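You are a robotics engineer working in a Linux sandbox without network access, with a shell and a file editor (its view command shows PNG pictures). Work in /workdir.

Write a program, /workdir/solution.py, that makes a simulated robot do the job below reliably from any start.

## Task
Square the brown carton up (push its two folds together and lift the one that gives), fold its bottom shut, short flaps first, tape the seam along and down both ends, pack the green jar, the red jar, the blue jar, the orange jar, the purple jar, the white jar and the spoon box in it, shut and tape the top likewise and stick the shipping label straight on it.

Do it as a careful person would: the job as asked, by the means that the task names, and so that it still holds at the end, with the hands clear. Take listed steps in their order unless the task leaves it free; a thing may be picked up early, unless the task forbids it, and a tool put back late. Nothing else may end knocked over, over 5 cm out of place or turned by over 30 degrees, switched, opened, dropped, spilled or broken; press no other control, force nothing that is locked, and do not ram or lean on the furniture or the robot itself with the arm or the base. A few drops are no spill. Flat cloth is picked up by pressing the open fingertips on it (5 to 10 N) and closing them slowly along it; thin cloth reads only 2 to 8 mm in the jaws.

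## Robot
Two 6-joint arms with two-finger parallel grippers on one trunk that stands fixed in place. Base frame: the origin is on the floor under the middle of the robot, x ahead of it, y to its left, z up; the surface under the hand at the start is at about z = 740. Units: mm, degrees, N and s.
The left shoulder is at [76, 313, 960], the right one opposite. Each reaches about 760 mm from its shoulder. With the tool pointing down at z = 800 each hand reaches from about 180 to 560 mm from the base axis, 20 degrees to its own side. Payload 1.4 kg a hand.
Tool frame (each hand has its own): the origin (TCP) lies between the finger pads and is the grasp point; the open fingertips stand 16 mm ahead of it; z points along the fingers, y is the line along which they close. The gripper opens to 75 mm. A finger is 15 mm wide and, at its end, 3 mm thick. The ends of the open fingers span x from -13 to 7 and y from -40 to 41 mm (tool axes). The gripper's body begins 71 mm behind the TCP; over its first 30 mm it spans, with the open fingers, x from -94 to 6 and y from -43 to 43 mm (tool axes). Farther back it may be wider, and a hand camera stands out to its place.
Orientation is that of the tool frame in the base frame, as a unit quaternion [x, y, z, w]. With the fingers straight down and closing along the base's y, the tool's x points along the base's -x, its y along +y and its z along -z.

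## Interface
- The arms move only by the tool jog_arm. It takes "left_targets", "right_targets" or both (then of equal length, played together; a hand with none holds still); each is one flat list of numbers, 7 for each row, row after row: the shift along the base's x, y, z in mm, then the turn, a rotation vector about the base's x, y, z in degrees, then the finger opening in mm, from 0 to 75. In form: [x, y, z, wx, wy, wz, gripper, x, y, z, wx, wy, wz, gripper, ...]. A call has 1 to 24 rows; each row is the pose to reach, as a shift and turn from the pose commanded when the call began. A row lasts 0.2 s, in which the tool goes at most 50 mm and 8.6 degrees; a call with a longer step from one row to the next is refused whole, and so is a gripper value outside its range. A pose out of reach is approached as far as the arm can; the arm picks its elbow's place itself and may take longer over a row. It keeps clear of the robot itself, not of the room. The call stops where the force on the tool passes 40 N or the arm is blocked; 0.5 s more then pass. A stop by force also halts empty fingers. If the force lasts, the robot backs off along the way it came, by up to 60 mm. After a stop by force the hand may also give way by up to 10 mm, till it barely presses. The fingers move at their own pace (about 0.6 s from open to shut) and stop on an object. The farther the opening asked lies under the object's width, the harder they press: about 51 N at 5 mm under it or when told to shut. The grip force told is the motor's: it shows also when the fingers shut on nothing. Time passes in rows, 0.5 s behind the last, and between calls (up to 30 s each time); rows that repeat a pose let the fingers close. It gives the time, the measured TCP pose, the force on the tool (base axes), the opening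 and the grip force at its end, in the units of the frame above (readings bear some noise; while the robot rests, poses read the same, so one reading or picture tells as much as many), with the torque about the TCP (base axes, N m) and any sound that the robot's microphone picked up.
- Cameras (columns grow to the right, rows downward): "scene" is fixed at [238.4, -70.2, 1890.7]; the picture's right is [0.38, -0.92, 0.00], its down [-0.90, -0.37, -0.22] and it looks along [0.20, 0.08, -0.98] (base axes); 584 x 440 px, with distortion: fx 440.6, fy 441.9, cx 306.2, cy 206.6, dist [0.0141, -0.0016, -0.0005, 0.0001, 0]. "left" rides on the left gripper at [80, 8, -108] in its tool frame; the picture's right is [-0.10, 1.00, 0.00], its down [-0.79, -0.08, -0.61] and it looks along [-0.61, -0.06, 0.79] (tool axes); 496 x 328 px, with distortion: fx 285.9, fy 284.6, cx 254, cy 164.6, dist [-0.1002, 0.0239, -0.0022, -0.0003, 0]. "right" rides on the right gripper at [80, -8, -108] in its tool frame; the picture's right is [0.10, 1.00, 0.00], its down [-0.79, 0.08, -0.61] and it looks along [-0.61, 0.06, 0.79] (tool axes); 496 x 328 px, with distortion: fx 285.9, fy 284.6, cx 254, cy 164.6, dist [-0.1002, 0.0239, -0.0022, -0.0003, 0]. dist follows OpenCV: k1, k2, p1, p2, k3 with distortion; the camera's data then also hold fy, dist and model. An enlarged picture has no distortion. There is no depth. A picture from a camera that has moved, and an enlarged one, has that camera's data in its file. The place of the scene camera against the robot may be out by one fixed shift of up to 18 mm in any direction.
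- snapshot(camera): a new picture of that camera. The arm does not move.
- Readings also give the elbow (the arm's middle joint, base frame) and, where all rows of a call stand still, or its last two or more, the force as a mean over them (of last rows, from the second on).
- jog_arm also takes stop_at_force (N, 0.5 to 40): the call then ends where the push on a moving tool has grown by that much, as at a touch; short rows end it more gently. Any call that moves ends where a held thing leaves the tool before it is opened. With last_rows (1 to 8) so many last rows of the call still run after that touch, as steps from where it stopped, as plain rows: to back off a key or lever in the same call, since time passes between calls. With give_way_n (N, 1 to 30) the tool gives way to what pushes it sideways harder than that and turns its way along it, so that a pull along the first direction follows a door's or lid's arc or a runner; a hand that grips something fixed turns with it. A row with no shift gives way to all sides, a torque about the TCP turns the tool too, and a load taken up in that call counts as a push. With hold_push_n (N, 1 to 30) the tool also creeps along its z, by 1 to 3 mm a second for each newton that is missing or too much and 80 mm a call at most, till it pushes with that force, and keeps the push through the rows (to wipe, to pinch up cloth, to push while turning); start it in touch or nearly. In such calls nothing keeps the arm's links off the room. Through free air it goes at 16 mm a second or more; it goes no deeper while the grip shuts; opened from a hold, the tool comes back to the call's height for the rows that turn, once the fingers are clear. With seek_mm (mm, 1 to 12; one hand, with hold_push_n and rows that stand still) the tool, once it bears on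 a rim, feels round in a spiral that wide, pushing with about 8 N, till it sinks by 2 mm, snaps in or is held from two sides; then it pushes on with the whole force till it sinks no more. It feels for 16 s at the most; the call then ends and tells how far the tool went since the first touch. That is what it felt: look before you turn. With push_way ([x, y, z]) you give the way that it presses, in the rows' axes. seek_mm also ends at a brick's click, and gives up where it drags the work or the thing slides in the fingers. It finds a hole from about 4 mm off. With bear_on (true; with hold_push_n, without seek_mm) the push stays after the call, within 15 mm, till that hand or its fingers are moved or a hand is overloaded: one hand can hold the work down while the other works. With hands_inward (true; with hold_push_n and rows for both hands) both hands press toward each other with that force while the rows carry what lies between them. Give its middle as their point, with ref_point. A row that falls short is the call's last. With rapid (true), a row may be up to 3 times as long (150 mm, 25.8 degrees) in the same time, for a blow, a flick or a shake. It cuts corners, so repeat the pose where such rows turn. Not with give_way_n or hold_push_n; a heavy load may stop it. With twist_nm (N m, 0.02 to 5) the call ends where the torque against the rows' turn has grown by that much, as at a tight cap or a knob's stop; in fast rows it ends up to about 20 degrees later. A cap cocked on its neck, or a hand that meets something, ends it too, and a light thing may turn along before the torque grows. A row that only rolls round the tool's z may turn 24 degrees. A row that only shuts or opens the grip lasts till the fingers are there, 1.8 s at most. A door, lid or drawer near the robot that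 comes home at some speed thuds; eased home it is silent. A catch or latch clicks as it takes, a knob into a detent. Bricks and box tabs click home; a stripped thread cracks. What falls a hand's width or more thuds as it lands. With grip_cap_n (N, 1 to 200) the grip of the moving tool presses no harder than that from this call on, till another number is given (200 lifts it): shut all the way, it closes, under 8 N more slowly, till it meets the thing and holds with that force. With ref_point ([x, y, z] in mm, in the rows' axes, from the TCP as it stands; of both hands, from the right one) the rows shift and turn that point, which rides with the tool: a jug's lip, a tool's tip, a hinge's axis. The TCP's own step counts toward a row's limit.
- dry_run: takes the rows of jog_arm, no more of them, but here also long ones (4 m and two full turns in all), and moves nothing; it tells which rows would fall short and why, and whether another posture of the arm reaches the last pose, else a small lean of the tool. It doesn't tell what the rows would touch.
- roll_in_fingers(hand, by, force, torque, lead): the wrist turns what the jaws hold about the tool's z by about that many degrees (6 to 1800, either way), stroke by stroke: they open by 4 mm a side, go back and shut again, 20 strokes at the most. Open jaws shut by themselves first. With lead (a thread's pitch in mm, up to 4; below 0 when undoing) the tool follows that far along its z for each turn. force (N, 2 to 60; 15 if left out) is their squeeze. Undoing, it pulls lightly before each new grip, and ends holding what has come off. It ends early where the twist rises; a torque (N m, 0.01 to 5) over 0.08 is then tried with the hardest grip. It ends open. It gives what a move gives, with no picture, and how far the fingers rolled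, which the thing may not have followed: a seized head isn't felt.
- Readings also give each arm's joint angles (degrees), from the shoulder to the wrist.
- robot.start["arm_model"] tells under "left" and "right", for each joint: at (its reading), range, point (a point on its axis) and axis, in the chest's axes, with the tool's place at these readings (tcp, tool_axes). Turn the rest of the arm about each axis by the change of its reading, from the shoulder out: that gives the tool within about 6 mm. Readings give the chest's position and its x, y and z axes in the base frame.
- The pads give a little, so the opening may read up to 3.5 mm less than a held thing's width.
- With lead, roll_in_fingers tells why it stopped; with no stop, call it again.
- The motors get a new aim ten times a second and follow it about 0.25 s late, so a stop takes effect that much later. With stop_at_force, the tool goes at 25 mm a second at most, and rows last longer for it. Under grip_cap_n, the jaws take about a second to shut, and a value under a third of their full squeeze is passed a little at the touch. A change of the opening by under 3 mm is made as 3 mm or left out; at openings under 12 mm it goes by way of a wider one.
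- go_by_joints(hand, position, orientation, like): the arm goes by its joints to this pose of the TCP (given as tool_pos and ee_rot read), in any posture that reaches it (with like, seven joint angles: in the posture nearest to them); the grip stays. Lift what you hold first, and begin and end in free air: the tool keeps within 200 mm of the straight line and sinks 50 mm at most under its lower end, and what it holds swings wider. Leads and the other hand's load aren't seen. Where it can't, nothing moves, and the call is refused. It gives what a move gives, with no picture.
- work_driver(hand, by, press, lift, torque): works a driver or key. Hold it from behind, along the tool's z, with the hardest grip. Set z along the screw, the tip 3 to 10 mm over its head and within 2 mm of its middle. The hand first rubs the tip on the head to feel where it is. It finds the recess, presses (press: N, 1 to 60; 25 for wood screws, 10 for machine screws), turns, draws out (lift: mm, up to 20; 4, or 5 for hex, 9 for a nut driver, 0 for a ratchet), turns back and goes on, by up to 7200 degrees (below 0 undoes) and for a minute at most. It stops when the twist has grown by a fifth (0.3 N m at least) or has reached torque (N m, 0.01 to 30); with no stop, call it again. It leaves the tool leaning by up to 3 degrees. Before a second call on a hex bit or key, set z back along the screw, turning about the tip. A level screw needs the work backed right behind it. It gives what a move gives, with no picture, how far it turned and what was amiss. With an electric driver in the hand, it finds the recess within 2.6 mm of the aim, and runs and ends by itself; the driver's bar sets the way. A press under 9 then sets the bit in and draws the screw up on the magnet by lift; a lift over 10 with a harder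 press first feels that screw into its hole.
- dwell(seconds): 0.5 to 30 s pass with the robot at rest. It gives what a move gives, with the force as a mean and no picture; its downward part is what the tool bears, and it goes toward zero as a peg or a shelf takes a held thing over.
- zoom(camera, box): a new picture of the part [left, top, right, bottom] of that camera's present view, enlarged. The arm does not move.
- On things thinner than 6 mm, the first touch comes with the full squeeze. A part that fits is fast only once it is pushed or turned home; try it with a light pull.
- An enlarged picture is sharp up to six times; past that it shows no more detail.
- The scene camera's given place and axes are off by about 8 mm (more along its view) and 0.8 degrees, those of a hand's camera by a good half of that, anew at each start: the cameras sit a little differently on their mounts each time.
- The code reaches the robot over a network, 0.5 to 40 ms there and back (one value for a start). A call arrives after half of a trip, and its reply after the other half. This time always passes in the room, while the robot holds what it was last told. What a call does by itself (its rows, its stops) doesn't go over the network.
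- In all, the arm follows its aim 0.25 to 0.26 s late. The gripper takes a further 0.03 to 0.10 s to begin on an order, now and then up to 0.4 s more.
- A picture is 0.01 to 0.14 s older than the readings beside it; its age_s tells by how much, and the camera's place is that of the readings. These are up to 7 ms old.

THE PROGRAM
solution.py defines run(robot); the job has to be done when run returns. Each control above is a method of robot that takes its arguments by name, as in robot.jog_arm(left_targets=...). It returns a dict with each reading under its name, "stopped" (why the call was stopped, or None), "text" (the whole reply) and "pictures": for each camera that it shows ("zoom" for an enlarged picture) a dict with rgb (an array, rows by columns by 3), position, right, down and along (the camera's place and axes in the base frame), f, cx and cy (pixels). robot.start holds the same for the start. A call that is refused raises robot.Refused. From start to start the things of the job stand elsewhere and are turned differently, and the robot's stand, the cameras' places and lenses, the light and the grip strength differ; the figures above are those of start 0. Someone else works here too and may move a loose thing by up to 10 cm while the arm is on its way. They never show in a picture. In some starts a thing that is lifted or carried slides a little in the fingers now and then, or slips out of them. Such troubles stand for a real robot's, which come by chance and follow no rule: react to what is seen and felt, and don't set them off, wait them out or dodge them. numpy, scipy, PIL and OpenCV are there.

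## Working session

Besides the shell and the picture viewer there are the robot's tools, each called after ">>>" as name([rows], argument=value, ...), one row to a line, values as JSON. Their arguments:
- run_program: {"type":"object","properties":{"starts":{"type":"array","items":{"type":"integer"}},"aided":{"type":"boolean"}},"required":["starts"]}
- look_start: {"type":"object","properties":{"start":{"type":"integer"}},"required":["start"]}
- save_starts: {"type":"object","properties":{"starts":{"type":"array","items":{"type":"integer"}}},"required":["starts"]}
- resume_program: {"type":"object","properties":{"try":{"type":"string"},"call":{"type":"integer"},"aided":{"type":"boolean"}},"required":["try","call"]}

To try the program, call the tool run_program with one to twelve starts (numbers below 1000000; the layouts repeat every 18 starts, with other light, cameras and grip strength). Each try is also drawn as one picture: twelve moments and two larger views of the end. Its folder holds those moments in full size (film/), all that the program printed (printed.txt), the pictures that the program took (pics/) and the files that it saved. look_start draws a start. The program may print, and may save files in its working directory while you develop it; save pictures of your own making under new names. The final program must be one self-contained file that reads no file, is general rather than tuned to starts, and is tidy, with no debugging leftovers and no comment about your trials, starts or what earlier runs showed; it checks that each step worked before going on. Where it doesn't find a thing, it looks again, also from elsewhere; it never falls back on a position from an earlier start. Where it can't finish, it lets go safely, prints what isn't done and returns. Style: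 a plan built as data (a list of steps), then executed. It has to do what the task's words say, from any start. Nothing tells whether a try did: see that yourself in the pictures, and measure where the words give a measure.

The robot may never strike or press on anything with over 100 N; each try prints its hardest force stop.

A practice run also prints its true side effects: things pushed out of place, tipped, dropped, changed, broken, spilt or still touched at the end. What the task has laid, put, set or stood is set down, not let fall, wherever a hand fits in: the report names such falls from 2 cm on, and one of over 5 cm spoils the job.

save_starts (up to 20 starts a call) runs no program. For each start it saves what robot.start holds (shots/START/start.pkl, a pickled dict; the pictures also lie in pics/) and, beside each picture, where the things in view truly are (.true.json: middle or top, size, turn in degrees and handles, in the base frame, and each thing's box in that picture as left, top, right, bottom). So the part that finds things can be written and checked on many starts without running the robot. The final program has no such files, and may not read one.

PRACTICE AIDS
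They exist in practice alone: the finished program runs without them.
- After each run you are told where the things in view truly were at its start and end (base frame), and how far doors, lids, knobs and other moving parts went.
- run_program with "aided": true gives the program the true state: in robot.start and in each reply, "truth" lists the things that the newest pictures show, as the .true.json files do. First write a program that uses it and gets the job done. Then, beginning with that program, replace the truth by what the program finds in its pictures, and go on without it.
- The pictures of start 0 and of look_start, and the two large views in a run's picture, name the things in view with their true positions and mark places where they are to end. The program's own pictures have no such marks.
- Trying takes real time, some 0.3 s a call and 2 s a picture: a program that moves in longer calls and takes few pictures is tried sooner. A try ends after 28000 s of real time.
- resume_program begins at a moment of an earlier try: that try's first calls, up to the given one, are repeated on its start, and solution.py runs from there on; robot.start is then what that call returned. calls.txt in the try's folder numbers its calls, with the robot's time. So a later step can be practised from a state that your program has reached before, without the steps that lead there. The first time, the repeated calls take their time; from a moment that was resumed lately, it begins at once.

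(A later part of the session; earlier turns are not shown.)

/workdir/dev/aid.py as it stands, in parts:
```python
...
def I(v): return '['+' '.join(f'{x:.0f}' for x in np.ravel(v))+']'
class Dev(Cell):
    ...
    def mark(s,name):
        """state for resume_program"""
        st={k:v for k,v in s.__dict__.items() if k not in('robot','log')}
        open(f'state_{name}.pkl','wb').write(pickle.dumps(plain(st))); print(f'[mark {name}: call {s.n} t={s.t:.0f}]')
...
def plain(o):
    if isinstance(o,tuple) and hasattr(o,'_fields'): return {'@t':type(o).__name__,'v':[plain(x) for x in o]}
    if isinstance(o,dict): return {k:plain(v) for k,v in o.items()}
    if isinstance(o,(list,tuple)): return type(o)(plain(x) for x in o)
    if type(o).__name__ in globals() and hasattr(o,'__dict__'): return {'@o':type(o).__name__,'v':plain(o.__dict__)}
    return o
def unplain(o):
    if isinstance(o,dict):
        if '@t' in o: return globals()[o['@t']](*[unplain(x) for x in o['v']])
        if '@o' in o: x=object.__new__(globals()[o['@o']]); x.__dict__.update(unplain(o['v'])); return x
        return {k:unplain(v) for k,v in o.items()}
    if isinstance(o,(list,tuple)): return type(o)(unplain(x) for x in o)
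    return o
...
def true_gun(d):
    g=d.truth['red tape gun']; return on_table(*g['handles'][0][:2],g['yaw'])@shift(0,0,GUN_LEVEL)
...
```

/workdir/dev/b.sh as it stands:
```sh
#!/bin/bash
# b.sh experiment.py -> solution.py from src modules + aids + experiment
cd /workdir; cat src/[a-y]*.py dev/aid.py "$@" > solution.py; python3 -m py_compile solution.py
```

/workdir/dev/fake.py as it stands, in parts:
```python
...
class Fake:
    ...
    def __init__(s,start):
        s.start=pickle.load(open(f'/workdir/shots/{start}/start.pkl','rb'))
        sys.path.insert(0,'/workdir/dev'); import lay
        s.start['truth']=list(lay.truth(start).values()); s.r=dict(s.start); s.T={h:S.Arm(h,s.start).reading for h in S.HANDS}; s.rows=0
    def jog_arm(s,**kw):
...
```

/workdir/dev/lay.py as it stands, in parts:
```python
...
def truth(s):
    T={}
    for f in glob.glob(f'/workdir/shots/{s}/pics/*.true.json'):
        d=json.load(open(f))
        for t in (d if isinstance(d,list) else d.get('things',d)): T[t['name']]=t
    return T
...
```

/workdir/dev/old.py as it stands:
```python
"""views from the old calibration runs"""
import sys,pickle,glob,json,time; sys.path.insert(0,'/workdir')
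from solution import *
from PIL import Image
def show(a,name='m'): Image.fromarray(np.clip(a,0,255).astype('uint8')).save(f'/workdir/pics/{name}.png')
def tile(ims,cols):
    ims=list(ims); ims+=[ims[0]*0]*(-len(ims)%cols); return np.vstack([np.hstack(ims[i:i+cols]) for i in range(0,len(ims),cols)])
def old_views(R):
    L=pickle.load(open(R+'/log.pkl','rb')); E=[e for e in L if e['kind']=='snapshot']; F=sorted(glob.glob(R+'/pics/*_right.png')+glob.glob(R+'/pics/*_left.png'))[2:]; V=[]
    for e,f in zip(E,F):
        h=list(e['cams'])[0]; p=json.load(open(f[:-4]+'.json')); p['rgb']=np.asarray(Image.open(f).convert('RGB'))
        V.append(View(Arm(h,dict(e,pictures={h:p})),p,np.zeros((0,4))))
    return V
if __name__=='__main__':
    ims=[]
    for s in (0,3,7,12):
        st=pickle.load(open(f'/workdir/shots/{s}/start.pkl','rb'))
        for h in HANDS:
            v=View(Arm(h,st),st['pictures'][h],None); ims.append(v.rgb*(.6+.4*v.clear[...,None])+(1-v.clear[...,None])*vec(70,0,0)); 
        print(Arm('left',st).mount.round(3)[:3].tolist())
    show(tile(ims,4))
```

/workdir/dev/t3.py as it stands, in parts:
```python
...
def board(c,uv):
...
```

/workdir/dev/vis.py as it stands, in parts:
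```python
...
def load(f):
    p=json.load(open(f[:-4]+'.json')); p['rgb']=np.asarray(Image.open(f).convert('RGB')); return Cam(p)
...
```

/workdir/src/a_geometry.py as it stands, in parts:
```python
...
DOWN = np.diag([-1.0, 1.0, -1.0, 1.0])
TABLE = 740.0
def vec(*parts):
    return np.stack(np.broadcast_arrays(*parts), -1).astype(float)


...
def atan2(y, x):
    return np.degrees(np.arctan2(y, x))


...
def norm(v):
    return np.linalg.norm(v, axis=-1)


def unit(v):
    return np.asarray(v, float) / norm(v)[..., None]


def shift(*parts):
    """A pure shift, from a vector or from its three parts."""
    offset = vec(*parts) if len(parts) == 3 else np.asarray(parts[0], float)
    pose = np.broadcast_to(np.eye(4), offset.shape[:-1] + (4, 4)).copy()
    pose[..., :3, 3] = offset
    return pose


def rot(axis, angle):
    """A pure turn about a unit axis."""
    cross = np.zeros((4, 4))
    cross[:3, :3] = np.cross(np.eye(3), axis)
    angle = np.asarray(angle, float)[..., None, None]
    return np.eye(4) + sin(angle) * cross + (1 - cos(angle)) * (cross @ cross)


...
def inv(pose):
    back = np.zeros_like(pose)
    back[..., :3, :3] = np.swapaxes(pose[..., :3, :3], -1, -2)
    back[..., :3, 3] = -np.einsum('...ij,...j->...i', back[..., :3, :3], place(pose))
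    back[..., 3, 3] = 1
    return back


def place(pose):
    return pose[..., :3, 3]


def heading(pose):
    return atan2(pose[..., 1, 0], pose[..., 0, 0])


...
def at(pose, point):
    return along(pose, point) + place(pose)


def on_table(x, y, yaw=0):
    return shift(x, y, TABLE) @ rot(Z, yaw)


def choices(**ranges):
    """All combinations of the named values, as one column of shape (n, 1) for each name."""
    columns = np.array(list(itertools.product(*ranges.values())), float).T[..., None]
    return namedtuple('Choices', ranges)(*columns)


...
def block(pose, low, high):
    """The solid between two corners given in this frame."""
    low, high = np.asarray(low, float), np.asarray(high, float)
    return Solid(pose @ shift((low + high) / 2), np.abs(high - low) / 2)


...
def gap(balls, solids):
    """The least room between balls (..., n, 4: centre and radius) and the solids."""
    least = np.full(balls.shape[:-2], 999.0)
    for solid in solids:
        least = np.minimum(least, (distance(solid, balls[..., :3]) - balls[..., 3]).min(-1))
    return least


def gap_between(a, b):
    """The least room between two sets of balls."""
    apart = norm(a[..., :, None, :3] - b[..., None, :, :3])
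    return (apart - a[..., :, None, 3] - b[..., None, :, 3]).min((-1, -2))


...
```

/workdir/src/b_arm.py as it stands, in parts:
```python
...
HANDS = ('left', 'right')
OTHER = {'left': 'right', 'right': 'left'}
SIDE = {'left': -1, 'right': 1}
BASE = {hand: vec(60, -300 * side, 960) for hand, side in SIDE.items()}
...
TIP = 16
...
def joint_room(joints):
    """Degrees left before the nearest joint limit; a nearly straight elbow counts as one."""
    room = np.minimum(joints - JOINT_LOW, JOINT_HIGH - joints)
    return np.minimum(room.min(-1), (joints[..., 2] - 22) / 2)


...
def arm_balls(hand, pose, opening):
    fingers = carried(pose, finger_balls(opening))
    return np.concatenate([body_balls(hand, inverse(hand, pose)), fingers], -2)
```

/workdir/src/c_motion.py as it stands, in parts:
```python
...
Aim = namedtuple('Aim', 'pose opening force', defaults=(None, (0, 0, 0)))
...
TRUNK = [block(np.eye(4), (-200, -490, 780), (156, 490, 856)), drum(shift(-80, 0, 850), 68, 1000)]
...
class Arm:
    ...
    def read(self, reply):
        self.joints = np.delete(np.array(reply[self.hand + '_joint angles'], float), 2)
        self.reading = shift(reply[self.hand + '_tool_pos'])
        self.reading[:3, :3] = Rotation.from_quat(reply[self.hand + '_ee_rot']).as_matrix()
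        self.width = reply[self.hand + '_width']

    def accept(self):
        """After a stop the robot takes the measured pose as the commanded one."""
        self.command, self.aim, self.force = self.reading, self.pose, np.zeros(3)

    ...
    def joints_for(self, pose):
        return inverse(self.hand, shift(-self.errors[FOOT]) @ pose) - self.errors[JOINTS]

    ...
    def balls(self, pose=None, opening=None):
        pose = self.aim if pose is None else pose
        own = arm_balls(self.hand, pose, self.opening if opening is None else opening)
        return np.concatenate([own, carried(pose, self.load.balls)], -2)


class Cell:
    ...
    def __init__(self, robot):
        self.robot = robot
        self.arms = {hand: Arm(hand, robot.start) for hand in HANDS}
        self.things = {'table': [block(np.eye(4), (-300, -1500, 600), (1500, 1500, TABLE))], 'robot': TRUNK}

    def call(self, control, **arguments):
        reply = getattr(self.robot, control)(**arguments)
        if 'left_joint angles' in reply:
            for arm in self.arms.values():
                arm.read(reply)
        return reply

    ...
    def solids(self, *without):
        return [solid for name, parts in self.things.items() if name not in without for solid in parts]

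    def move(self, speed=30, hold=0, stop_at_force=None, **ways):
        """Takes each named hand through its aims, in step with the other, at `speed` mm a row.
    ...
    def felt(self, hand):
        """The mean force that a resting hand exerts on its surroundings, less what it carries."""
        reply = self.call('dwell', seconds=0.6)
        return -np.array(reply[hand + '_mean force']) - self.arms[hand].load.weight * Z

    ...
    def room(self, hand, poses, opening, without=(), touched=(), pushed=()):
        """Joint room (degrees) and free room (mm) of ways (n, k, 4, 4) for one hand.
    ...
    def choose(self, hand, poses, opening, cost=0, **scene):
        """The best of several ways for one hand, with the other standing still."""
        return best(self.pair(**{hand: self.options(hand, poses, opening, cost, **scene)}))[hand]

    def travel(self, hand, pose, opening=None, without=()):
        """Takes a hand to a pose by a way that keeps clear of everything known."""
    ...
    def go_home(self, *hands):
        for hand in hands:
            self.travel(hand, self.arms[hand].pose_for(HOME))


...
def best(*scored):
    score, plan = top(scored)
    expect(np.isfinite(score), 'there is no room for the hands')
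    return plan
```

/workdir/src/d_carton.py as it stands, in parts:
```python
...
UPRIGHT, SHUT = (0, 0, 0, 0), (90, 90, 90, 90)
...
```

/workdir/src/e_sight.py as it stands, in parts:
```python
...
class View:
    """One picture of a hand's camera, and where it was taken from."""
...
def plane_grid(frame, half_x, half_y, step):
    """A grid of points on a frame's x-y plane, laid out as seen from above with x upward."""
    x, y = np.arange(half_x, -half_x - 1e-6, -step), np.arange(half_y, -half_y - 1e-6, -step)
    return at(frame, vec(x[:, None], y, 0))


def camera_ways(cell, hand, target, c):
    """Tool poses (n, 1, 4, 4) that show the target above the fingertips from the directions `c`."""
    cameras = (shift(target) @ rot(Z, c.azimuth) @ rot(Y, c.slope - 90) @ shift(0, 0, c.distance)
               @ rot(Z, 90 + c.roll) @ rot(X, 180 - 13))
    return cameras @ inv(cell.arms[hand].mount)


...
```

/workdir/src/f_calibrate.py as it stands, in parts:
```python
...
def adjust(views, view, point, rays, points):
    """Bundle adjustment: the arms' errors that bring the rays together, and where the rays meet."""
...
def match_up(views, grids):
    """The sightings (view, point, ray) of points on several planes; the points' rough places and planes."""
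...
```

```bash
cd /workdir; python3 - <<'E'
import re
p='src/e_sight.py'; s=open(p).read()
i=s.index('def camera_ways')
s=s[:i]+'''def camera_ways(cell, hand, targets, distances):
    """Tool poses that show one of the targets above the fingertips, their merits and their slopes."""
    c = choices(target=range(len(targets)), distance=distances, azimuth=range(-120, 121, 20),
                slope=(30, 42, 54, 66, 78), roll=range(-90, 91, 30))
    targets = np.asarray(targets, float)[c.target.astype(int)]
    cameras = (shift(targets) @ rot(Z, c.azimuth) @ rot(Y, c.slope - 90) @ shift(0, 0, c.distance)
               @ rot(Z, 90 + c.roll) @ rot(X, 180 - 13))
    poses = cameras @ inv(cell.arms[hand].mount)
    joint, free = cell.room(hand, poses, 75)
    good = (joint > 6) & (free > 25)
    apart = gap_between(arm_balls(hand, poses[good, 0], 75), cell.arms[OTHER[hand]].balls())
    good[good] = apart > 40
    return poses[good, 0], cameras[good, 0], c.slope[good, 0]


def take_view(cell, hand, pose):
    cell.travel(hand, pose, 75)
    cell.call('dwell', seconds=0.5)
    picture = cell.call('snapshot', camera=hand)['pictures'][hand]
    return View(cell.arms[hand], picture, cell.arms[OTHER[hand]].balls())


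def look(cell, hand, target, distance, name=None, unlike=()):
    """A steep view of a point, past everything but the named thing, from another side than the views `unlike`."""
    arm = cell.arms[hand]
    poses, cameras, slopes = camera_ways(cell, hand, [target], distance * vec(1, 1.25, 1.55, 1.9))
    lines = place(cameras) - target
    sight = np.concatenate([target + lines[:, None] * np.linspace(0.1, 0.9, 17)[:, None], np.zeros((len(poses), 17, 1))], -1)
    free = np.minimum(gap(sight, cell.solids('table', name)), gap_between(sight, cell.arms[OTHER[hand]].balls()) / 3)
    costs = (2 * norm(lines) / distance - slopes / 30 - np.minimum(free, 25) / 8
             + np.abs(arm.joints_for(poses) - arm.joints).max(-1) / 80)
    for view in unlike:
        costs += np.maximum(0, 3 - 5 * norm(unit(lines) - unit(place(view.pose) - target)))
    return take_view(cell, hand, best(*zip(-costs, poses)))
'''
open(p,'w').write(s)
p='src/f_calibrate.py'; s=open(p).read()
s+='''

def varied_views(cell, hand, targets, count):
    """Views of the targets in postures that differ as much as they can."""
    arm = cell.arms[hand]
    poses = camera_ways(cell, hand, targets, (250, 320, 400, 500))[0]
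    joints = arm.joints_for(poses) * vec(1, 1, 1, 1, 1, 0.6)
    poses, joints = (part[joint_room(arm.joints_for(poses)) > 10] for part in (poses, joints))
    picks = [norm(joints - joints.mean(0)).argmin()]
    while len(picks) < count:
        picks.append(norm(joints[:, None] - joints[picks]).min(1).argmax())
    views = []
    while picks:
        picks.sort(key=lambda n: -np.abs(arm.joints_for(poses[n]) - arm.joints).max())
        views.append(take_view(cell, hand, poses[picks.pop()]))
    return views


def board_solid(board):
    """The leaning instruction board with the room behind it; its frame lies in the middle of its foot."""
    return block(board, (0, -215, -250), (300, 215, 0))
'''
open(p,'w').write(s)
p='src/c_motion.py'; s=open(p).read()
s=s.replace("""'robot': TRUNK}
""","""'robot': TRUNK}
        self.box, self.upper, self.lower = None, UPRIGHT, UPRIGHT
        self.items, self.packed = {}, []
""")
open(p,'w').write(s)
p='dev/aid.py'; s=open(p).read()
s+='''
_take_view=take_view
def take_view(cell,hand,pose):
    v=_take_view(cell,hand,pose); v.n=cell.n; v.truth={k:cell.truth[k] for k in cell.fresh}; v.tag=getattr(cell,'tag',''); v.errors=cell.arms[hand].errors.copy(); v.width=cell.arms[hand].width; v.tool=cell.arms[hand].reading
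    VIEWS.append(v); return v
VIEWS=[]
def save_views():
    out=[]
    for v in VIEWS:
        o=dict(v.__dict__); o['clear']=cv2.imencode('.png',np.uint8(o['clear']*255))[1]; o['rgb']=cv2.imencode('.png',np.ascontiguousarray(o['rgb']))[1]; out.append(plain(o))
    pickle.dump(out,open('views.pkl','wb'))
def load_views(f):
    V=[]
    for o in pickle.load(open(f,'rb')):
        v=object.__new__(View); v.__dict__.update(unplain(o)); v.clear=np.float32(cv2.imdecode(v.clear,-1)/255); v.rgb=cv2.imdecode(v.rgb,-1); V.append(v)
    return V
def true_flat(d):
    c=d.truth['brown carton']; return on_table(*c['centre'][:2],c['yaw']+90)@shift(0,-75,0)
'''
open(p,'w').write(s)
E
cat > dev/x15.py <<'E'
def run(robot):
    d=cell=Dev(robot); t0=time.time()
    try:
        d.things['unknown']=[block(np.eye(4),(150,-1500,700),(1500,1500,830)),block(shift(470,0,TABLE)@rot(Y,-57),(0,-900,-250),(330,900,0))]
        d.go_home('right','left'); d.tag='survey'; V=[]
        for h in HANDS:
            for y in (330,30): V.append(look(d,h,vec(450,-SIDE[h]*y,TABLE),450,'unknown')); print(h,I(place(V[-1].pose)),I(V[-1].joints))
            d.go_home(h)
        flat=true_flat(d); print('flat',I(place(flat)),heading(flat),'t',d.t)
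        flat=shift(place(flat)); board=flat@shift(265,0,0)@rot(Y,-57)
        d.things['unknown'][1]=block(shift(-60,0,0)@board,(0,-900,-250),(330,900,0))
        for h in HANDS:
            d.tag='carton'; V+=varied_views(d,h,[at(true_flat(d),(0,-60,12))],7)
            d.tag='board'; V+=varied_views(d,h,[at(board,(120,y,0)) for y in(-80,80)],6)
            d.go_home(h)
        print('t',d.t,'real',time.time()-t0)
        if 'FAKE' not in globals():
            view,point,rays,pts,pl=match_up(V,[plane_grid(true_flat(d)@shift(0,0,12.5),150,220,.8),plane_grid(board@shift(150,0,0),200,300,.8)])
            E,pts,miss,wob=adjust(V,view,point,rays,pts); loc=at(inv(true_flat(d)),pts)
            on=(pl==0)&(abs(loc[:,0])<100)&(abs(loc[:,1]+75)<90); dz=752.5-np.median(pts[on,2]); E[:,14]+=dz
            print(f'pts{np.bincount(pl)} per view {np.bincount(view)} miss {np.median(miss):.2f} dz {dz:.1f}'); print(E)
            for h,e in zip(HANDS,E): d.arms[h].errors=e; d.arms[h].accept()
        for n,t in d.truth.items():
            if 'size' in t and 'centre' in t and 'foot_top_z' in t and 'carton' not in n: d.things[n]=[block(on_table(*t['centre'][:2],t['yaw']),(-t['size'][0]/2,-t['size'][1]/2,0),(t['size'][0]/2,t['size'][1]/2,t['foot_top_z'][1]-TABLE))]
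        d.things['carton']=[block(true_flat(d),(-121,-185,0),(121,185,13))]; d.things['unknown']=d.things['unknown'][1:]
        d.tag='gun'; v=look(d,'right',at(true_gun(d),(90,10,0)),300,'red tape gun'); look(d,'right',at(true_gun(d),(90,10,0)),300,'red tape gun',[v])
        d.tag='label'; p=vec(*d.truth['shipping label']['centre']); v=look(d,'right',p,220,'label feeder'); look(d,'right',p,220,'label feeder',[v]); d.go_home('right')
        for n in ('white jar','spoon box','purple jar'): d.tag=n; look(d,'left',vec(*d.truth[n]['centre']),240,n)
        d.go_home('left'); d.touch=[]
        for h in HANDS:
            c=choices(x=range(200,600,20),y=range(-500,500,20)); P=on_table(c.x,c.y)@rot(Z,atan2(c.y-BASE[h][1],c.x-60))@shift(0,0,vec(60,4))@DOWN@shift(0,0,-TIP)
            cost=np.where(at(inv(true_flat(d)),place(P[:,0]))[:,0]>-120,norm(place(P[:,0]-true_flat(d)))/400,np.inf)
            o=d.choose(h,P,0,cost); d.travel(h,o.way[0],0); d.move(speed=15,hold=1,**{h:Aim(o.way[1])}); a=d.arms[h]; out=[]
            for k in range(8):
                f=d.felt(h); out.append(f'{at(a.aim,TIP*Z)[2]-TABLE:.1f}:{at(a.pose,TIP*Z)[2]-TABLE:.1f}/{-f[2]:.0f}'); d.touch.append((h,a.joints,f,a.reading))
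                if -f[2]>12: break
                d.move(**{h:Aim(shift(0,0,-1.6)@a.aim)})
            print(h,I(place(a.pose)),*out); d.move(**{h:Aim(o.way[0])}); d.go_home(h)
        print('t',d.t,'real',time.time()-t0); d.mark('seen')
    finally: save_views()
E
dev/b.sh dev/x15.py; sed -i "s/s.start\['truth'\]=list(lay.truth(start).values());/s.start['truth']=list({**lay.truth(11),**lay.truth(start)}.values());/" dev/fake.py; time python3 dev/fake.py 11;  python3 dev/fake.py 3
```

```text
left [246 407 1104] [17 2 94 80 114 -33]
left [246 407 1106] [45 23 66 79 108 -89]
right [229 -371 1064] [20 10 85 82 118 -63]
right [229 -372 1065] [45 22 66 79 108 -89]
flat [482 77 740] 23.0 t 23.6
t 104.8 real 3.8676204681396484
left [360 260 747] 4.0:4.0/-0 2.4:2.4/-0 0.8:0.8/-0 -0.8:-0.8/-0 -2.4:-2.4/-0 -4.0:-4.0/-0 -5.6:-5.6/-0 -7.2:-7.2/-0
left [173 350 1068] [20 10 85 82 117 -63]
left [173 350 1070] [45 22 66 79 108 -89]
right [191 25 1066] [18 2 94 80 114 -33]
right [191 24 1065] [45 22 66 79 108 -90]
flat [259 144 740] -6.000000000000001 t 25.2
t 119.89999999999998 real 7.130309581756592
left [400 60 747] 4.0:4.0/-0 2.4:2.4/-0 0.8:0.8/-0 -0.8:-0.8/-0 -2.4:-2.4/-0 -4.0:-4.0/-0 -5.6:-5.6/-0 -7.2:-7.2/-0
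right [400 -0 747] 4.0:4.0/-0 2.4:2.4/-0 0.8:0.8/-0 -0.8:-0.8/-0 -2.4:-2.4/-0 -4.0:-4.0/-0 -5.6:-5.6/-0 -7.2:-7.2/-0
t 167.39999999999975 real 10.087451696395874
[mark seen: call 162 t=167]Traceback (most recent call last):
  File "/workdir/dev/fake.py", line 27, in <module>
    S.run(Fake(int(sys.argv[1]) if len(sys.argv)>1 else 6))
    ~~~~~^^^^^^^^^^^^^^^^^^^^^^^^^^^^^^^^^^^^^^^^^^^^^^^^^^
  File "/workdir/solution.py", line 1765, in run
    o=d.choose(h,P,0,cost); d.travel(h,o.way[0],0); d.move(speed=15,hold=1,**{h:Aim(o.way[1])}); a=d.arms[h]; out=[]
  File "/workdir/solution.py", line 539, in choose
    return best(self.pair(**{hand: self.options(hand, poses, opening, cost, **scene)}))[hand]
           ~~~~~~~~~~~~~~~~~~~~~~~~~~~~~~~~~~~~~~~~~~~~~~~~~~~~~~~~~~~~~~~~~~~~~~~~~~~~^^^^^^
TypeError: 'NoneType' object is not subscriptable

real	0m7.605s
user	0m7.073s
sys	0m0.712s
```

```bash
cd /workdir; python3 - <<'E'
p='dev/x15.py'; s=open(p).read()
s=s.replace("c=choices(x=range(200,600,20),y=range(-500,500,20)); P=on_table(c.x,c.y)@rot(Z,atan2(c.y-BASE[h][1],c.x-60))@shift(0,0,vec(60,4))@DOWN@shift(0,0,-TIP)",
"c=choices(x=range(200,700,20),y=range(-500,500,20),lean=(0,25)); P=on_table(c.x,c.y)@rot(Z,atan2(c.y-BASE[h][1],c.x-60))@shift(0,0,vec(60,4))@rot(Y,-c.lean)@DOWN@shift(4.5,0,-TIP)")
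s=s.replace("/400,np.inf)","/400+c.lean[:,0]/60,np.inf)").replace("at(a.aim,TIP*Z)[2]","at(a.aim,(-4.5,0,TIP))[2]").replace("at(a.pose,TIP*Z)[2]","at(a.pose,(-4.5,0,TIP))[2]").replace("print(h,I(place(a.pose)),*out)","print(h,I(place(a.pose)),c.lean[o.number],*out)").replace("; print(h,I(place(V[-1].pose)),I(V[-1].joints))","").replace("; print(E)","")
open(p,'w').write(s)
E
dev/b.sh dev/x15.py; python3 dev/fake.py 11 | tail -4;  python3 dev/fake.py 14 | tail -3
```

```text
left [355 261 747] [0.] 4.0:4.0/-0 2.4:2.4/-0 0.8:0.8/-0 -0.8:-0.8/-0 -2.4:-2.4/-0 -4.0:-4.0/-0 -5.6:-5.6/-0 -7.2:-7.2/-0
right [296 230 744] [25.] 4.0:4.0/-0 2.4:2.4/-0 0.8:0.8/-0 -0.8:-0.8/-0 -2.4:-2.4/-0 -4.0:-4.0/-0 -5.6:-5.6/-0 -7.2:-7.2/-0
t 156.4999999999998 real 6.776320457458496
[mark seen: call 161 t=156]
right [415 -300 747] [0.] 4.0:4.0/-0 2.4:2.4/-0 0.8:0.8/-0 -0.8:-0.8/-0 -2.4:-2.4/-0 -4.0:-4.0/-0 -5.6:-5.6/-0 -7.2:-7.2/-0
t 159.89999999999978 real 7.422533273696899
[mark seen: call 163 t=160]
```

>>> run_program(starts=[0,3,11,14], aided=true)

```text
start 0: the program ran to its end; ended at 230 s after 160 calls; force stops 0; side effects: none; picture: runs/057_start0/film.png
truly, at the start (base frame, mm): green jar middle [455.0, 197.0, 768.0], turned 146.0 degrees; brown carton inside top [433.0, -45.0, 818.0], turned -90.0 degrees; red jar middle [469.0, 273.0, 768.0], turned 172.0 degrees; blue jar middle [709.0, 162.0, 768.0], turned -107.0 degrees; orange jar middle [555.0, 124.0, 768.0], turned 82.0 degrees; purple jar middle [627.0, -69.0, 768.0], turned -41.0 degrees; white jar middle [543.0, 217.0, 768.0], turned -95.0 degrees; spoon box middle [695.0, 247.0, 756.0], turned -154.0 degrees; shipping label middle [583.0, -515.0, 815.0], turned -90.0 degrees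; brown carton back bottom flap middle [389.0, -195.0, 751.0], turned to 0.0 degrees (shut 90.0, open 0.0); brown carton front bottom flap middle [389.0, -45.0, 742.0], turned to 0.0 degrees (shut 90.0, open 0.0); brown carton left bottom flap middle [393.0, -10.0, 748.0], turned to 0.0 degrees (shut 90.0, open 0.0); brown carton back wall middle [473.0, -195.0, 751.0], turned to 178.0 degrees (shut 90.0, open 0.0); red baby shorts middle [534.0, 420.0, 768.0], its own corners (two of the hem, then the upper outer ends) [[516.0, 365.0, 745.0], [480.0, 436.0, 745.0], [538.0, 459.0, 745.0], [570.0, 464.0, 746.0]], the middle of its top edge [525.0, 497.0, 773.0], 33% lying open; brown carton left wall middle [473.0, -10.0, 748.0], turned to 2.0 degrees (shut 90.0, open 0.0); laundry basket middle [538.0, 425.0, 772.0], turned -90.0 degrees
truly, at the end (base frame, mm): brown carton middle [473.0, -45.0, 742.0], turned -90.0 degrees; green jar middle [455.0, 197.0, 768.0], turned 146.0 degrees; brown carton inside top [433.0, -45.0, 818.0], turned -90.0 degrees; red jar middle [469.0, 273.0, 768.0], turned 172.0 degrees; blue jar middle [709.0, 162.0, 768.0], turned -107.0 degrees; orange jar middle [555.0, 124.0, 768.0], turned 82.0 degrees; purple jar middle [627.0, -69.0, 768.0], turned -41.0 degrees; white jar middle [543.0, 217.0, 768.0], turned -95.0 degrees; spoon box middle [695.0, 247.0, 756.0], turned -154.0 degrees; shipping label middle [583.0, -515.0, 815.0], turned -90.0 degrees; brown carton back bottom flap middle [389.0, -195.0, 751.0], turned to 0.0 degrees (shut 90.0, open 0.0); red tape gun middle [506.0, -381.0, 769.0], turned 2.0 degrees; red baby shorts middle [534.0, 420.0, 768.0], its own corners (two of the hem, then the upper outer ends) [[516.0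, 365.0, 745.0], [480.0, 436.0, 745.0], [538.0, 459.0, 745.0], [570.0, 464.0, 746.0]], the middle of its top edge [525.0, 497.0, 773.0], 33% lying open; laundry basket middle [538.0, 425.0, 772.0], turned -90.0 degrees; brown carton back wall middle [473.0, -195.0, 751.0], turned to 178.0 degrees (shut 90.0, open 0.0); brown carton back top flap middle [557.0, -195.0, 751.0], turned to 0.0 degrees (shut 90.0, open 0.0)
truly, parts that move: brown carton back bottom flap turns from 90 (shut) to 0 (open) degrees: 0 at the start, 0 to 0 on the way, 0 at the end; brown carton front bottom flap turns from 90 (shut) to 0 (open) degrees: 0 at the start, 0 to 0 on the way, 0 at the end; brown carton left bottom flap turns from 90 (shut) to 0 (open) degrees: 0 at the start, 0 to 0 on the way, 0 at the end; brown carton back wall turns from 90 (shut) to 0 (open) degrees: 178 at the start, 178 to 178 on the way, 178 at the end; brown carton left wall turns from 90 (shut) to 0 (open) degrees: 2 at the start, 2 to 2 on the way, 2 at the end; brown carton back top flap turns from 90 (shut) to 0 (open) degrees: 0 at the start, 0 to 0 on the way, 0 at the end; brown carton left top flap turns from 90 (shut) to 0 (open) degrees: 0 at the start, 0 to 0 on the way, 0 at the end; brown carton front top flap turns from 90 (shut) to 0 (open) degrees: 0 at the start, 0 to 0 on the way, 0 at the end
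flat [473 -120 740] 0.0 t 29.6
t 139.2 real 116.97709083557129
pts[320 538] per view [  0   0 155  79  40 169  19  45 133 114  60 211 185 209 194 217 174 217 266 242 156 201 411 337 246 253  87 189 203 201] miss 0.16 dz 3.2
left [395 122 753] [0.] 4.0:5.2/1 2.4:3.6/1 0.8:2.1/0 -0.8:1.0/0 -2.4:-1.5/0 -4.0:-2.3/3 -5.6:-2.7/5 -7.2:-2.9/7
right [394 -497 755] [0.] 4.0:5.1/1 2.4:4.2/0 0.8:2.0/0 -0.8:0.3/1 -2.4:0.1/3 -4.0:-0.2/6 -5.6:-0.5/8 -7.2:-0.8/10
t 230.1 real 208.27324676513672
[mark seen: call 160 t=230]

start 3: the program ran to its end; ended at 254 s after 162 calls; force stops 0; side effects: none; picture: runs/057_start3/film.png
truly, at the start (base frame, mm): brown carton middle [267.0, 219.0, 742.0], turned -96.0 degrees; green jar middle [309.0, 398.0, 768.0], turned -144.0 degrees; brown carton inside top [227.0, 223.0, 818.0], turned -96.0 degrees; red jar middle [221.0, 419.0, 768.0], turned 1.0 degrees; blue jar middle [390.0, 338.0, 768.0], turned -163.0 degrees; orange jar middle [511.0, 254.0, 768.0], turned 48.0 degrees; purple jar middle [489.0, 92.0, 768.0], turned 45.0 degrees; white jar middle [408.0, 430.0, 768.0], turned 112.0 degrees; spoon box middle [591.0, 379.0, 756.0], turned -8.0 degrees; shipping label middle [416.0, -333.0, 815.0], turned -88.0 degrees; brown carton back wall middle [251.0, 69.0, 751.0], turned to 178.0 degrees (shut 90.0, open 0.0); brown carton back top flap middle [334.0, 60.0, 751.0], turned to 0.0 degrees (shut 90.0, open 0.0); brown carton left wall middle [270.0, 253.0, 748.0], turned to 2.0 degrees (shut 90.0, open 0.0); brown carton back bottom flap middle [167.0, 79.0, 751.0], turned to 0.0 degrees (shut 90.0, open 0.0); brown carton left bottom flap middle [191.0, 262.0, 748.0], turned to 0.0 degrees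 (shut 90.0, open 0.0); brown carton left top flap middle [350.0, 245.0, 748.0], turned to -0.0 degrees (shut 90.0, open 0.0)
truly, at the end (base frame, mm): brown carton middle [267.0, 219.0, 742.0], turned -96.0 degrees; green jar middle [309.0, 398.0, 768.0], turned -144.0 degrees; brown carton inside top [227.0, 223.0, 818.0], turned -96.0 degrees; red jar middle [221.0, 419.0, 768.0], turned 1.0 degrees; blue jar middle [390.0, 338.0, 768.0], turned -163.0 degrees; orange jar middle [511.0, 254.0, 768.0], turned 48.0 degrees; purple jar middle [489.0, 92.0, 768.0], turned 45.0 degrees; white jar middle [408.0, 430.0, 768.0], turned 112.0 degrees; spoon box middle [591.0, 379.0, 756.0], turned -8.0 degrees; shipping label middle [416.0, -333.0, 815.0], turned -88.0 degrees; label feeder middle [442.0, -332.0, 777.0], turned -88.0 degrees; brown carton left top flap middle [350.0, 245.0, 748.0], turned to -0.0 degrees (shut 90.0, open 0.0); brown carton left wall middle [270.0, 253.0, 748.0], turned to 2.0 degrees (shut 90.0, open 0.0); bearing bush middle [358.0, -510.0, 749.0], turned -90.0 degrees; red tape gun middle [360.0, -172.0, 769.0], turned 6.0 degrees; brown carton front top flap middle [350.0, 209.0, 742.0], turned to -0.0 degrees (shut 90.0, open 0.0)
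truly, parts that move: brown carton back wall turns from 90 (shut) to 0 (open) degrees: 178 at the start, 178 to 178 on the way, 178 at the end; brown carton back top flap turns from 90 (shut) to 0 (open) degrees: 0 at the start, 0 to 0 on the way, 0 at the end; brown carton left wall turns from 90 (shut) to 0 (open) degrees: 2 at the start, 2 to 2 on the way, 2 at the end; brown carton back bottom flap turns from 90 (shut) to 0 (open) degrees: 0 at the start, 0 to 0 on the way, 0 at the end; brown carton left bottom flap turns from 90 (shut) to 0 (open) degrees: 0 at the start, 0 to 0 on the way, 0 at the end; brown carton left top flap turns from 90 (shut) to 0 (open) degrees: -0 at the start, -0 to -0 on the way, -0 at the end; brown carton front bottom flap turns from 90 (shut) to 0 (open) degrees: 0 at the start, 0 to 0 on the way, 0 at the end; brown carton front top flap turns from 90 (shut) to 0 (open) degrees: -0 at the start, -0 to -0 on the way, -0 at the end
flat [259 144 740] -6.000000000000001 t 31.1
t 162.9 real 141.49961161613464
pts[350 428] per view [ 12  18   0 136 204  21 107 196 198 207 247 137 152 206 188 145 182 143 199 114 161 140 254  84 173 226 175 257 141 188] miss 0.17 dz 4.3
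left [395 63 751] [0.] 4.0:3.9/1 2.4:3.2/1 0.8:1.2/0 -0.8:-0.1/1 -2.4:-1.8/0 -4.0:-3.4/0 -5.6:-4.3/2 -7.2:-4.7/4
right [396 -4 752] [0.] 4.0:5.9/1 2.4:3.5/1 0.8:1.7/0 -0.8:0.7/0 -2.4:-1.2/1 -4.0:-2.7/0 -5.6:-3.0/2 -7.2:-3.3/4
t 253.7 real 237.31899094581604
[mark seen: call 162 t=254]

start 11: the program ran to its end; ended at 228 s after 158 calls; force stops 0; side effects: none; picture: runs/057_start11/film.png
truly, at the start (base frame, mm): brown carton middle [453.0, 146.0, 742.0], turned -67.0 degrees; green jar middle [368.0, 428.0, 768.0], turned 82.0 degrees; brown carton inside top [417.0, 130.0, 818.0], turned -67.0 degrees; red jar middle [291.0, 497.0, 768.0], turned -23.0 degrees; blue jar middle [498.0, 322.0, 768.0], turned 129.0 degrees; orange jar middle [393.0, 333.0, 768.0], turned 56.0 degrees; purple jar middle [644.0, 96.0, 768.0], turned 82.0 degrees; white jar middle [545.0, 448.0, 768.0], turned 82.0 degrees; spoon box middle [594.0, 217.0, 756.0], turned 111.0 degrees; shipping label middle [577.0, -328.0, 815.0], turned -94.0 degrees; bearing bush middle [458.0, -510.0, 749.0], turned -90.0 degrees; thumb nut middle [453.0, -580.0, 747.0], turned -90.0 degrees; brown carton left wall middle [439.0, 178.0, 748.0], turned to 2.0 degrees (shut 90.0, open 0.0); label feeder middle [602.0, -329.0, 777.0], turned -94.0 degrees; red tape gun middle [511.0, -177.0, 769.0], turned 1.0 degrees; brown carton left bottom flap middle [366.0, 147.0, 748.0], turned to 0.0 degrees (shut 90.0, open 0.0)
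truly, at the end (base frame, mm): green jar middle [368.0, 428.0, 768.0], turned 82.0 degrees; brown carton inside top [417.0, 130.0, 818.0], turned -67.0 degrees; red jar middle [291.0, 497.0, 768.0], turned -23.0 degrees; blue jar middle [498.0, 322.0, 768.0], turned 129.0 degrees; orange jar middle [393.0, 333.0, 768.0], turned 56.0 degrees; purple jar middle [644.0, 96.0, 768.0], turned 82.0 degrees; white jar middle [545.0, 448.0, 768.0], turned 82.0 degrees; spoon box middle [594.0, 217.0, 756.0], turned 111.0 degrees; shipping label middle [577.0, -328.0, 815.0], turned -94.0 degrees; brown carton left wall middle [439.0, 178.0, 748.0], turned to 2.0 degrees (shut 90.0, open 0.0); brown carton left bottom flap middle [366.0, 147.0, 748.0], turned to 0.0 degrees (shut 90.0, open 0.0); bearing bush middle [458.0, -510.0, 749.0], turned -90.0 degrees; brown carton left top flap middle [513.0, 210.0, 748.0], turned to 0.0 degrees (shut 90.0, open 0.0); label feeder middle [602.0, -329.0, 777.0], turned -94.0 degrees; brown carton front bottom flap middle [376.0, 113.0, 742.0], turned to 0.0 degrees (shut 90.0, open 0.0); red tape gun middle [511.0, -177.0, 769.0], turned 1.0 degrees
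truly, parts that move: brown carton left wall turns from 90 (shut) to 0 (open) degrees: 2 at the start, 2 to 2 on the way, 2 at the end; brown carton left bottom flap turns from 90 (shut) to 0 (open) degrees: 0 at the start, 0 to 0 on the way, 0 at the end; brown carton left top flap turns from 90 (shut) to 0 (open) degrees: 0 at the start, 0 to 0 on the way, 0 at the end; brown carton front bottom flap turns from 90 (shut) to 0 (open) degrees: 0 at the start, 0 to 0 on the way, 0 at the end; brown carton front top flap turns from 90 (shut) to 0 (open) degrees: 0 at the start, 0 to 0 on the way, 0 at the end; brown carton back bottom flap turns from 90 (shut) to 0 (open) degrees: 0 at the start, 0 to 0 on the way, 0 at the end; brown carton back wall turns from 90 (shut) to 0 (open) degrees: 178 at the start, 178 to 178 on the way, 178 at the end; brown carton right bottom flap turns from 90 (shut) to 0 (open) degrees: -0 at the start, -0 to -0 on the way, -0 at the end
flat [482 77 740] 23.0 t 28.7
t 140.5 real 118.58403134346008
pts[411 553] per view [  0 171   0 215 103 208 307 127 101 190 112 159 277 181 146 224 383 272 266 192 333 251 205 255 167 184 179 184 167 407] miss 0.16 dz 5.6
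left [354 260 756] [0.] 4.0:5.0/1 2.4:2.3/1 0.8:1.7/0 -0.8:0.4/3 -2.4:0.1/6 -4.0:-0.1/11 -5.6:-0.5/14
right [590 -476 752] [25.] 4.0:6.5/0 2.4:4.5/1 0.8:2.7/1 -0.8:0.9/1 -2.4:0.9/3 -4.0:0.5/5 -5.6:0.0/8 -7.2:-0.3/9
t 227.8 real 213.28712677955627
[mark seen: call 158 t=228]

start 14: the program ran to its end; ended at 241 s after 163 calls; force stops 0; side effects: none; picture: runs/057_start14/film.png
truly, at the start (base frame, mm): brown carton middle [518.0, 53.0, 742.0], turned -90.0 degrees; green jar middle [374.0, 224.0, 768.0], turned -52.0 degrees; brown carton inside top [479.0, 53.0, 818.0], turned -90.0 degrees; red jar middle [458.0, 225.0, 768.0], turned 3.0 degrees; blue jar middle [702.0, 64.0, 768.0], turned 65.0 degrees; orange jar middle [780.0, 287.0, 768.0], turned -125.0 degrees; purple jar middle [577.0, 264.0, 768.0], turned -51.0 degrees; white jar middle [679.0, 214.0, 768.0], turned -2.0 degrees; spoon box middle [703.0, 315.0, 756.0], turned 92.0 degrees; shipping label middle [549.0, -434.0, 815.0], turned -85.0 degrees; brown carton left bottom flap middle [439.0, 89.0, 748.0], turned to 0.0 degrees (shut 90.0, open 0.0); brown carton back bottom flap middle [434.0, -96.0, 751.0], turned to 0.0 degrees (shut 90.0, open 0.0); brown carton front bottom flap middle [435.0, 54.0, 742.0], turned to 0.0 degrees (shut 90.0, open 0.0); brown carton left wall middle [519.0, 88.0, 748.0], turned to 2.0 degrees (shut 90.0, open 0.0); brown carton right bottom flap middle [438.0, -132.0, 744.0], turned to -0.0 degrees (shut 90.0, open 0.0); brown carton back wall middle [518.0, -97.0, 751.0], turned to 178.0 degrees (shut 90.0, open 0.0)
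truly, at the end (base frame, mm): brown carton middle [518.0, 53.0, 742.0], turned -90.0 degrees; green jar middle [374.0, 224.0, 768.0], turned -52.0 degrees; brown carton inside top [479.0, 53.0, 818.0], turned -90.0 degrees; red jar middle [458.0, 225.0, 768.0], turned 3.0 degrees; blue jar middle [702.0, 64.0, 768.0], turned 65.0 degrees; orange jar middle [780.0, 287.0, 768.0], turned -125.0 degrees; purple jar middle [577.0, 264.0, 768.0], turned -51.0 degrees; white jar middle [679.0, 214.0, 768.0], turned -2.0 degrees; spoon box middle [703.0, 315.0, 756.0], turned 92.0 degrees; shipping label middle [549.0, -434.0, 815.0], turned -85.0 degrees; label feeder middle [575.0, -432.0, 777.0], turned -85.0 degrees; red tape gun middle [556.0, -266.0, 769.0], turned -2.0 degrees; brown carton right bottom flap middle [438.0, -132.0, 744.0], turned to -0.0 degrees (shut 90.0, open 0.0); brown carton back bottom flap middle [434.0, -96.0, 751.0], turned to 0.0 degrees (shut 90.0, open 0.0); brown carton left bottom flap middle [439.0, 89.0, 748.0], turned to 0.0 degrees (shut 90.0, open 0.0); red baby shorts middle [584.0, 520.0, 768.0], its own corners (two of the hem, then the upper outer ends) [[566.0, 465.0, 745.0], [530.0, 536.0, 745.0], [588.0, 559.0, 745.0], [620.0, 564.0, 746.0]], the middle of its top edge [575.0, 597.0, 773.0], 33% lying open
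truly, parts that move: brown carton left bottom flap turns from 90 (shut) to 0 (open) degrees: 0 at the start, 0 to 0 on the way, 0 at the end; brown carton back bottom flap turns from 90 (shut) to 0 (open) degrees: 0 at the start, 0 to 0 on the way, 0 at the end; brown carton front bottom flap turns from 90 (shut) to 0 (open) degrees: 0 at the start, 0 to 0 on the way, 0 at the end; brown carton left wall turns from 90 (shut) to 0 (open) degrees: 2 at the start, 2 to 2 on the way, 2 at the end; brown carton right bottom flap turns from 90 (shut) to 0 (open) degrees: -0 at the start, -0 to -0 on the way, -0 at the end; brown carton back wall turns from 90 (shut) to 0 (open) degrees: 178 at the start, 178 to 178 on the way, 178 at the end; brown carton left top flap turns from 90 (shut) to 0 (open) degrees: 0 at the start, 0 to 0 on the way, 0 at the end; brown carton front top flap turns from 90 (shut) to 0 (open) degrees: 0 at the start, 0 to 0 on the way, 0 at the end
flat [518 -22 740] 0.0 t 30.3
t 149.9 real 126.63164925575256
pts[333 515] per view [  0  35  73 142  99  33  16 133  42  93 171 205 197 214 200 175 178 267 451 276 166 183 188 354 181 185 181 204 187 165] miss 0.17 dz 5.0
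left [515 202 753] [0.] 4.0:5.5/0 2.4:4.4/1 0.8:3.0/1 -0.8:1.2/1 -2.4:0.2/1 -4.0:-1.4/0 -5.6:-2.4/4 -7.2:-2.4/5
right [415 -499 755] [0.] 4.0:6.2/1 2.4:4.6/1 0.8:2.6/1 -0.8:1.2/0 -2.4:0.4/1 -4.0:-0.0/5 -5.6:-0.3/6 -7.2:-0.6/8
t 240.9 real 218.84724617004395
[mark seen: call 163 t=241]
```

```bash
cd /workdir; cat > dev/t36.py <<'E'
from old import *
V=load_views(f'/workdir/runs/057_start{sys.argv[1]}/views.pkl')
ims=[]
for v in V:
    im=cv2.resize(v.rgb*(.7+.3*v.clear[...,None]),None,fx=.5,fy=.5,interpolation=cv2.INTER_AREA).astype('uint8'); cv2.putText(im,v.hand[0]+' '+v.tag,(2,10),0,.35,(255,255,0)); ims.append(im)
show(tile(ims,6))
E
cd dev; python3 t36.py 3
```

```text
(no output)
```

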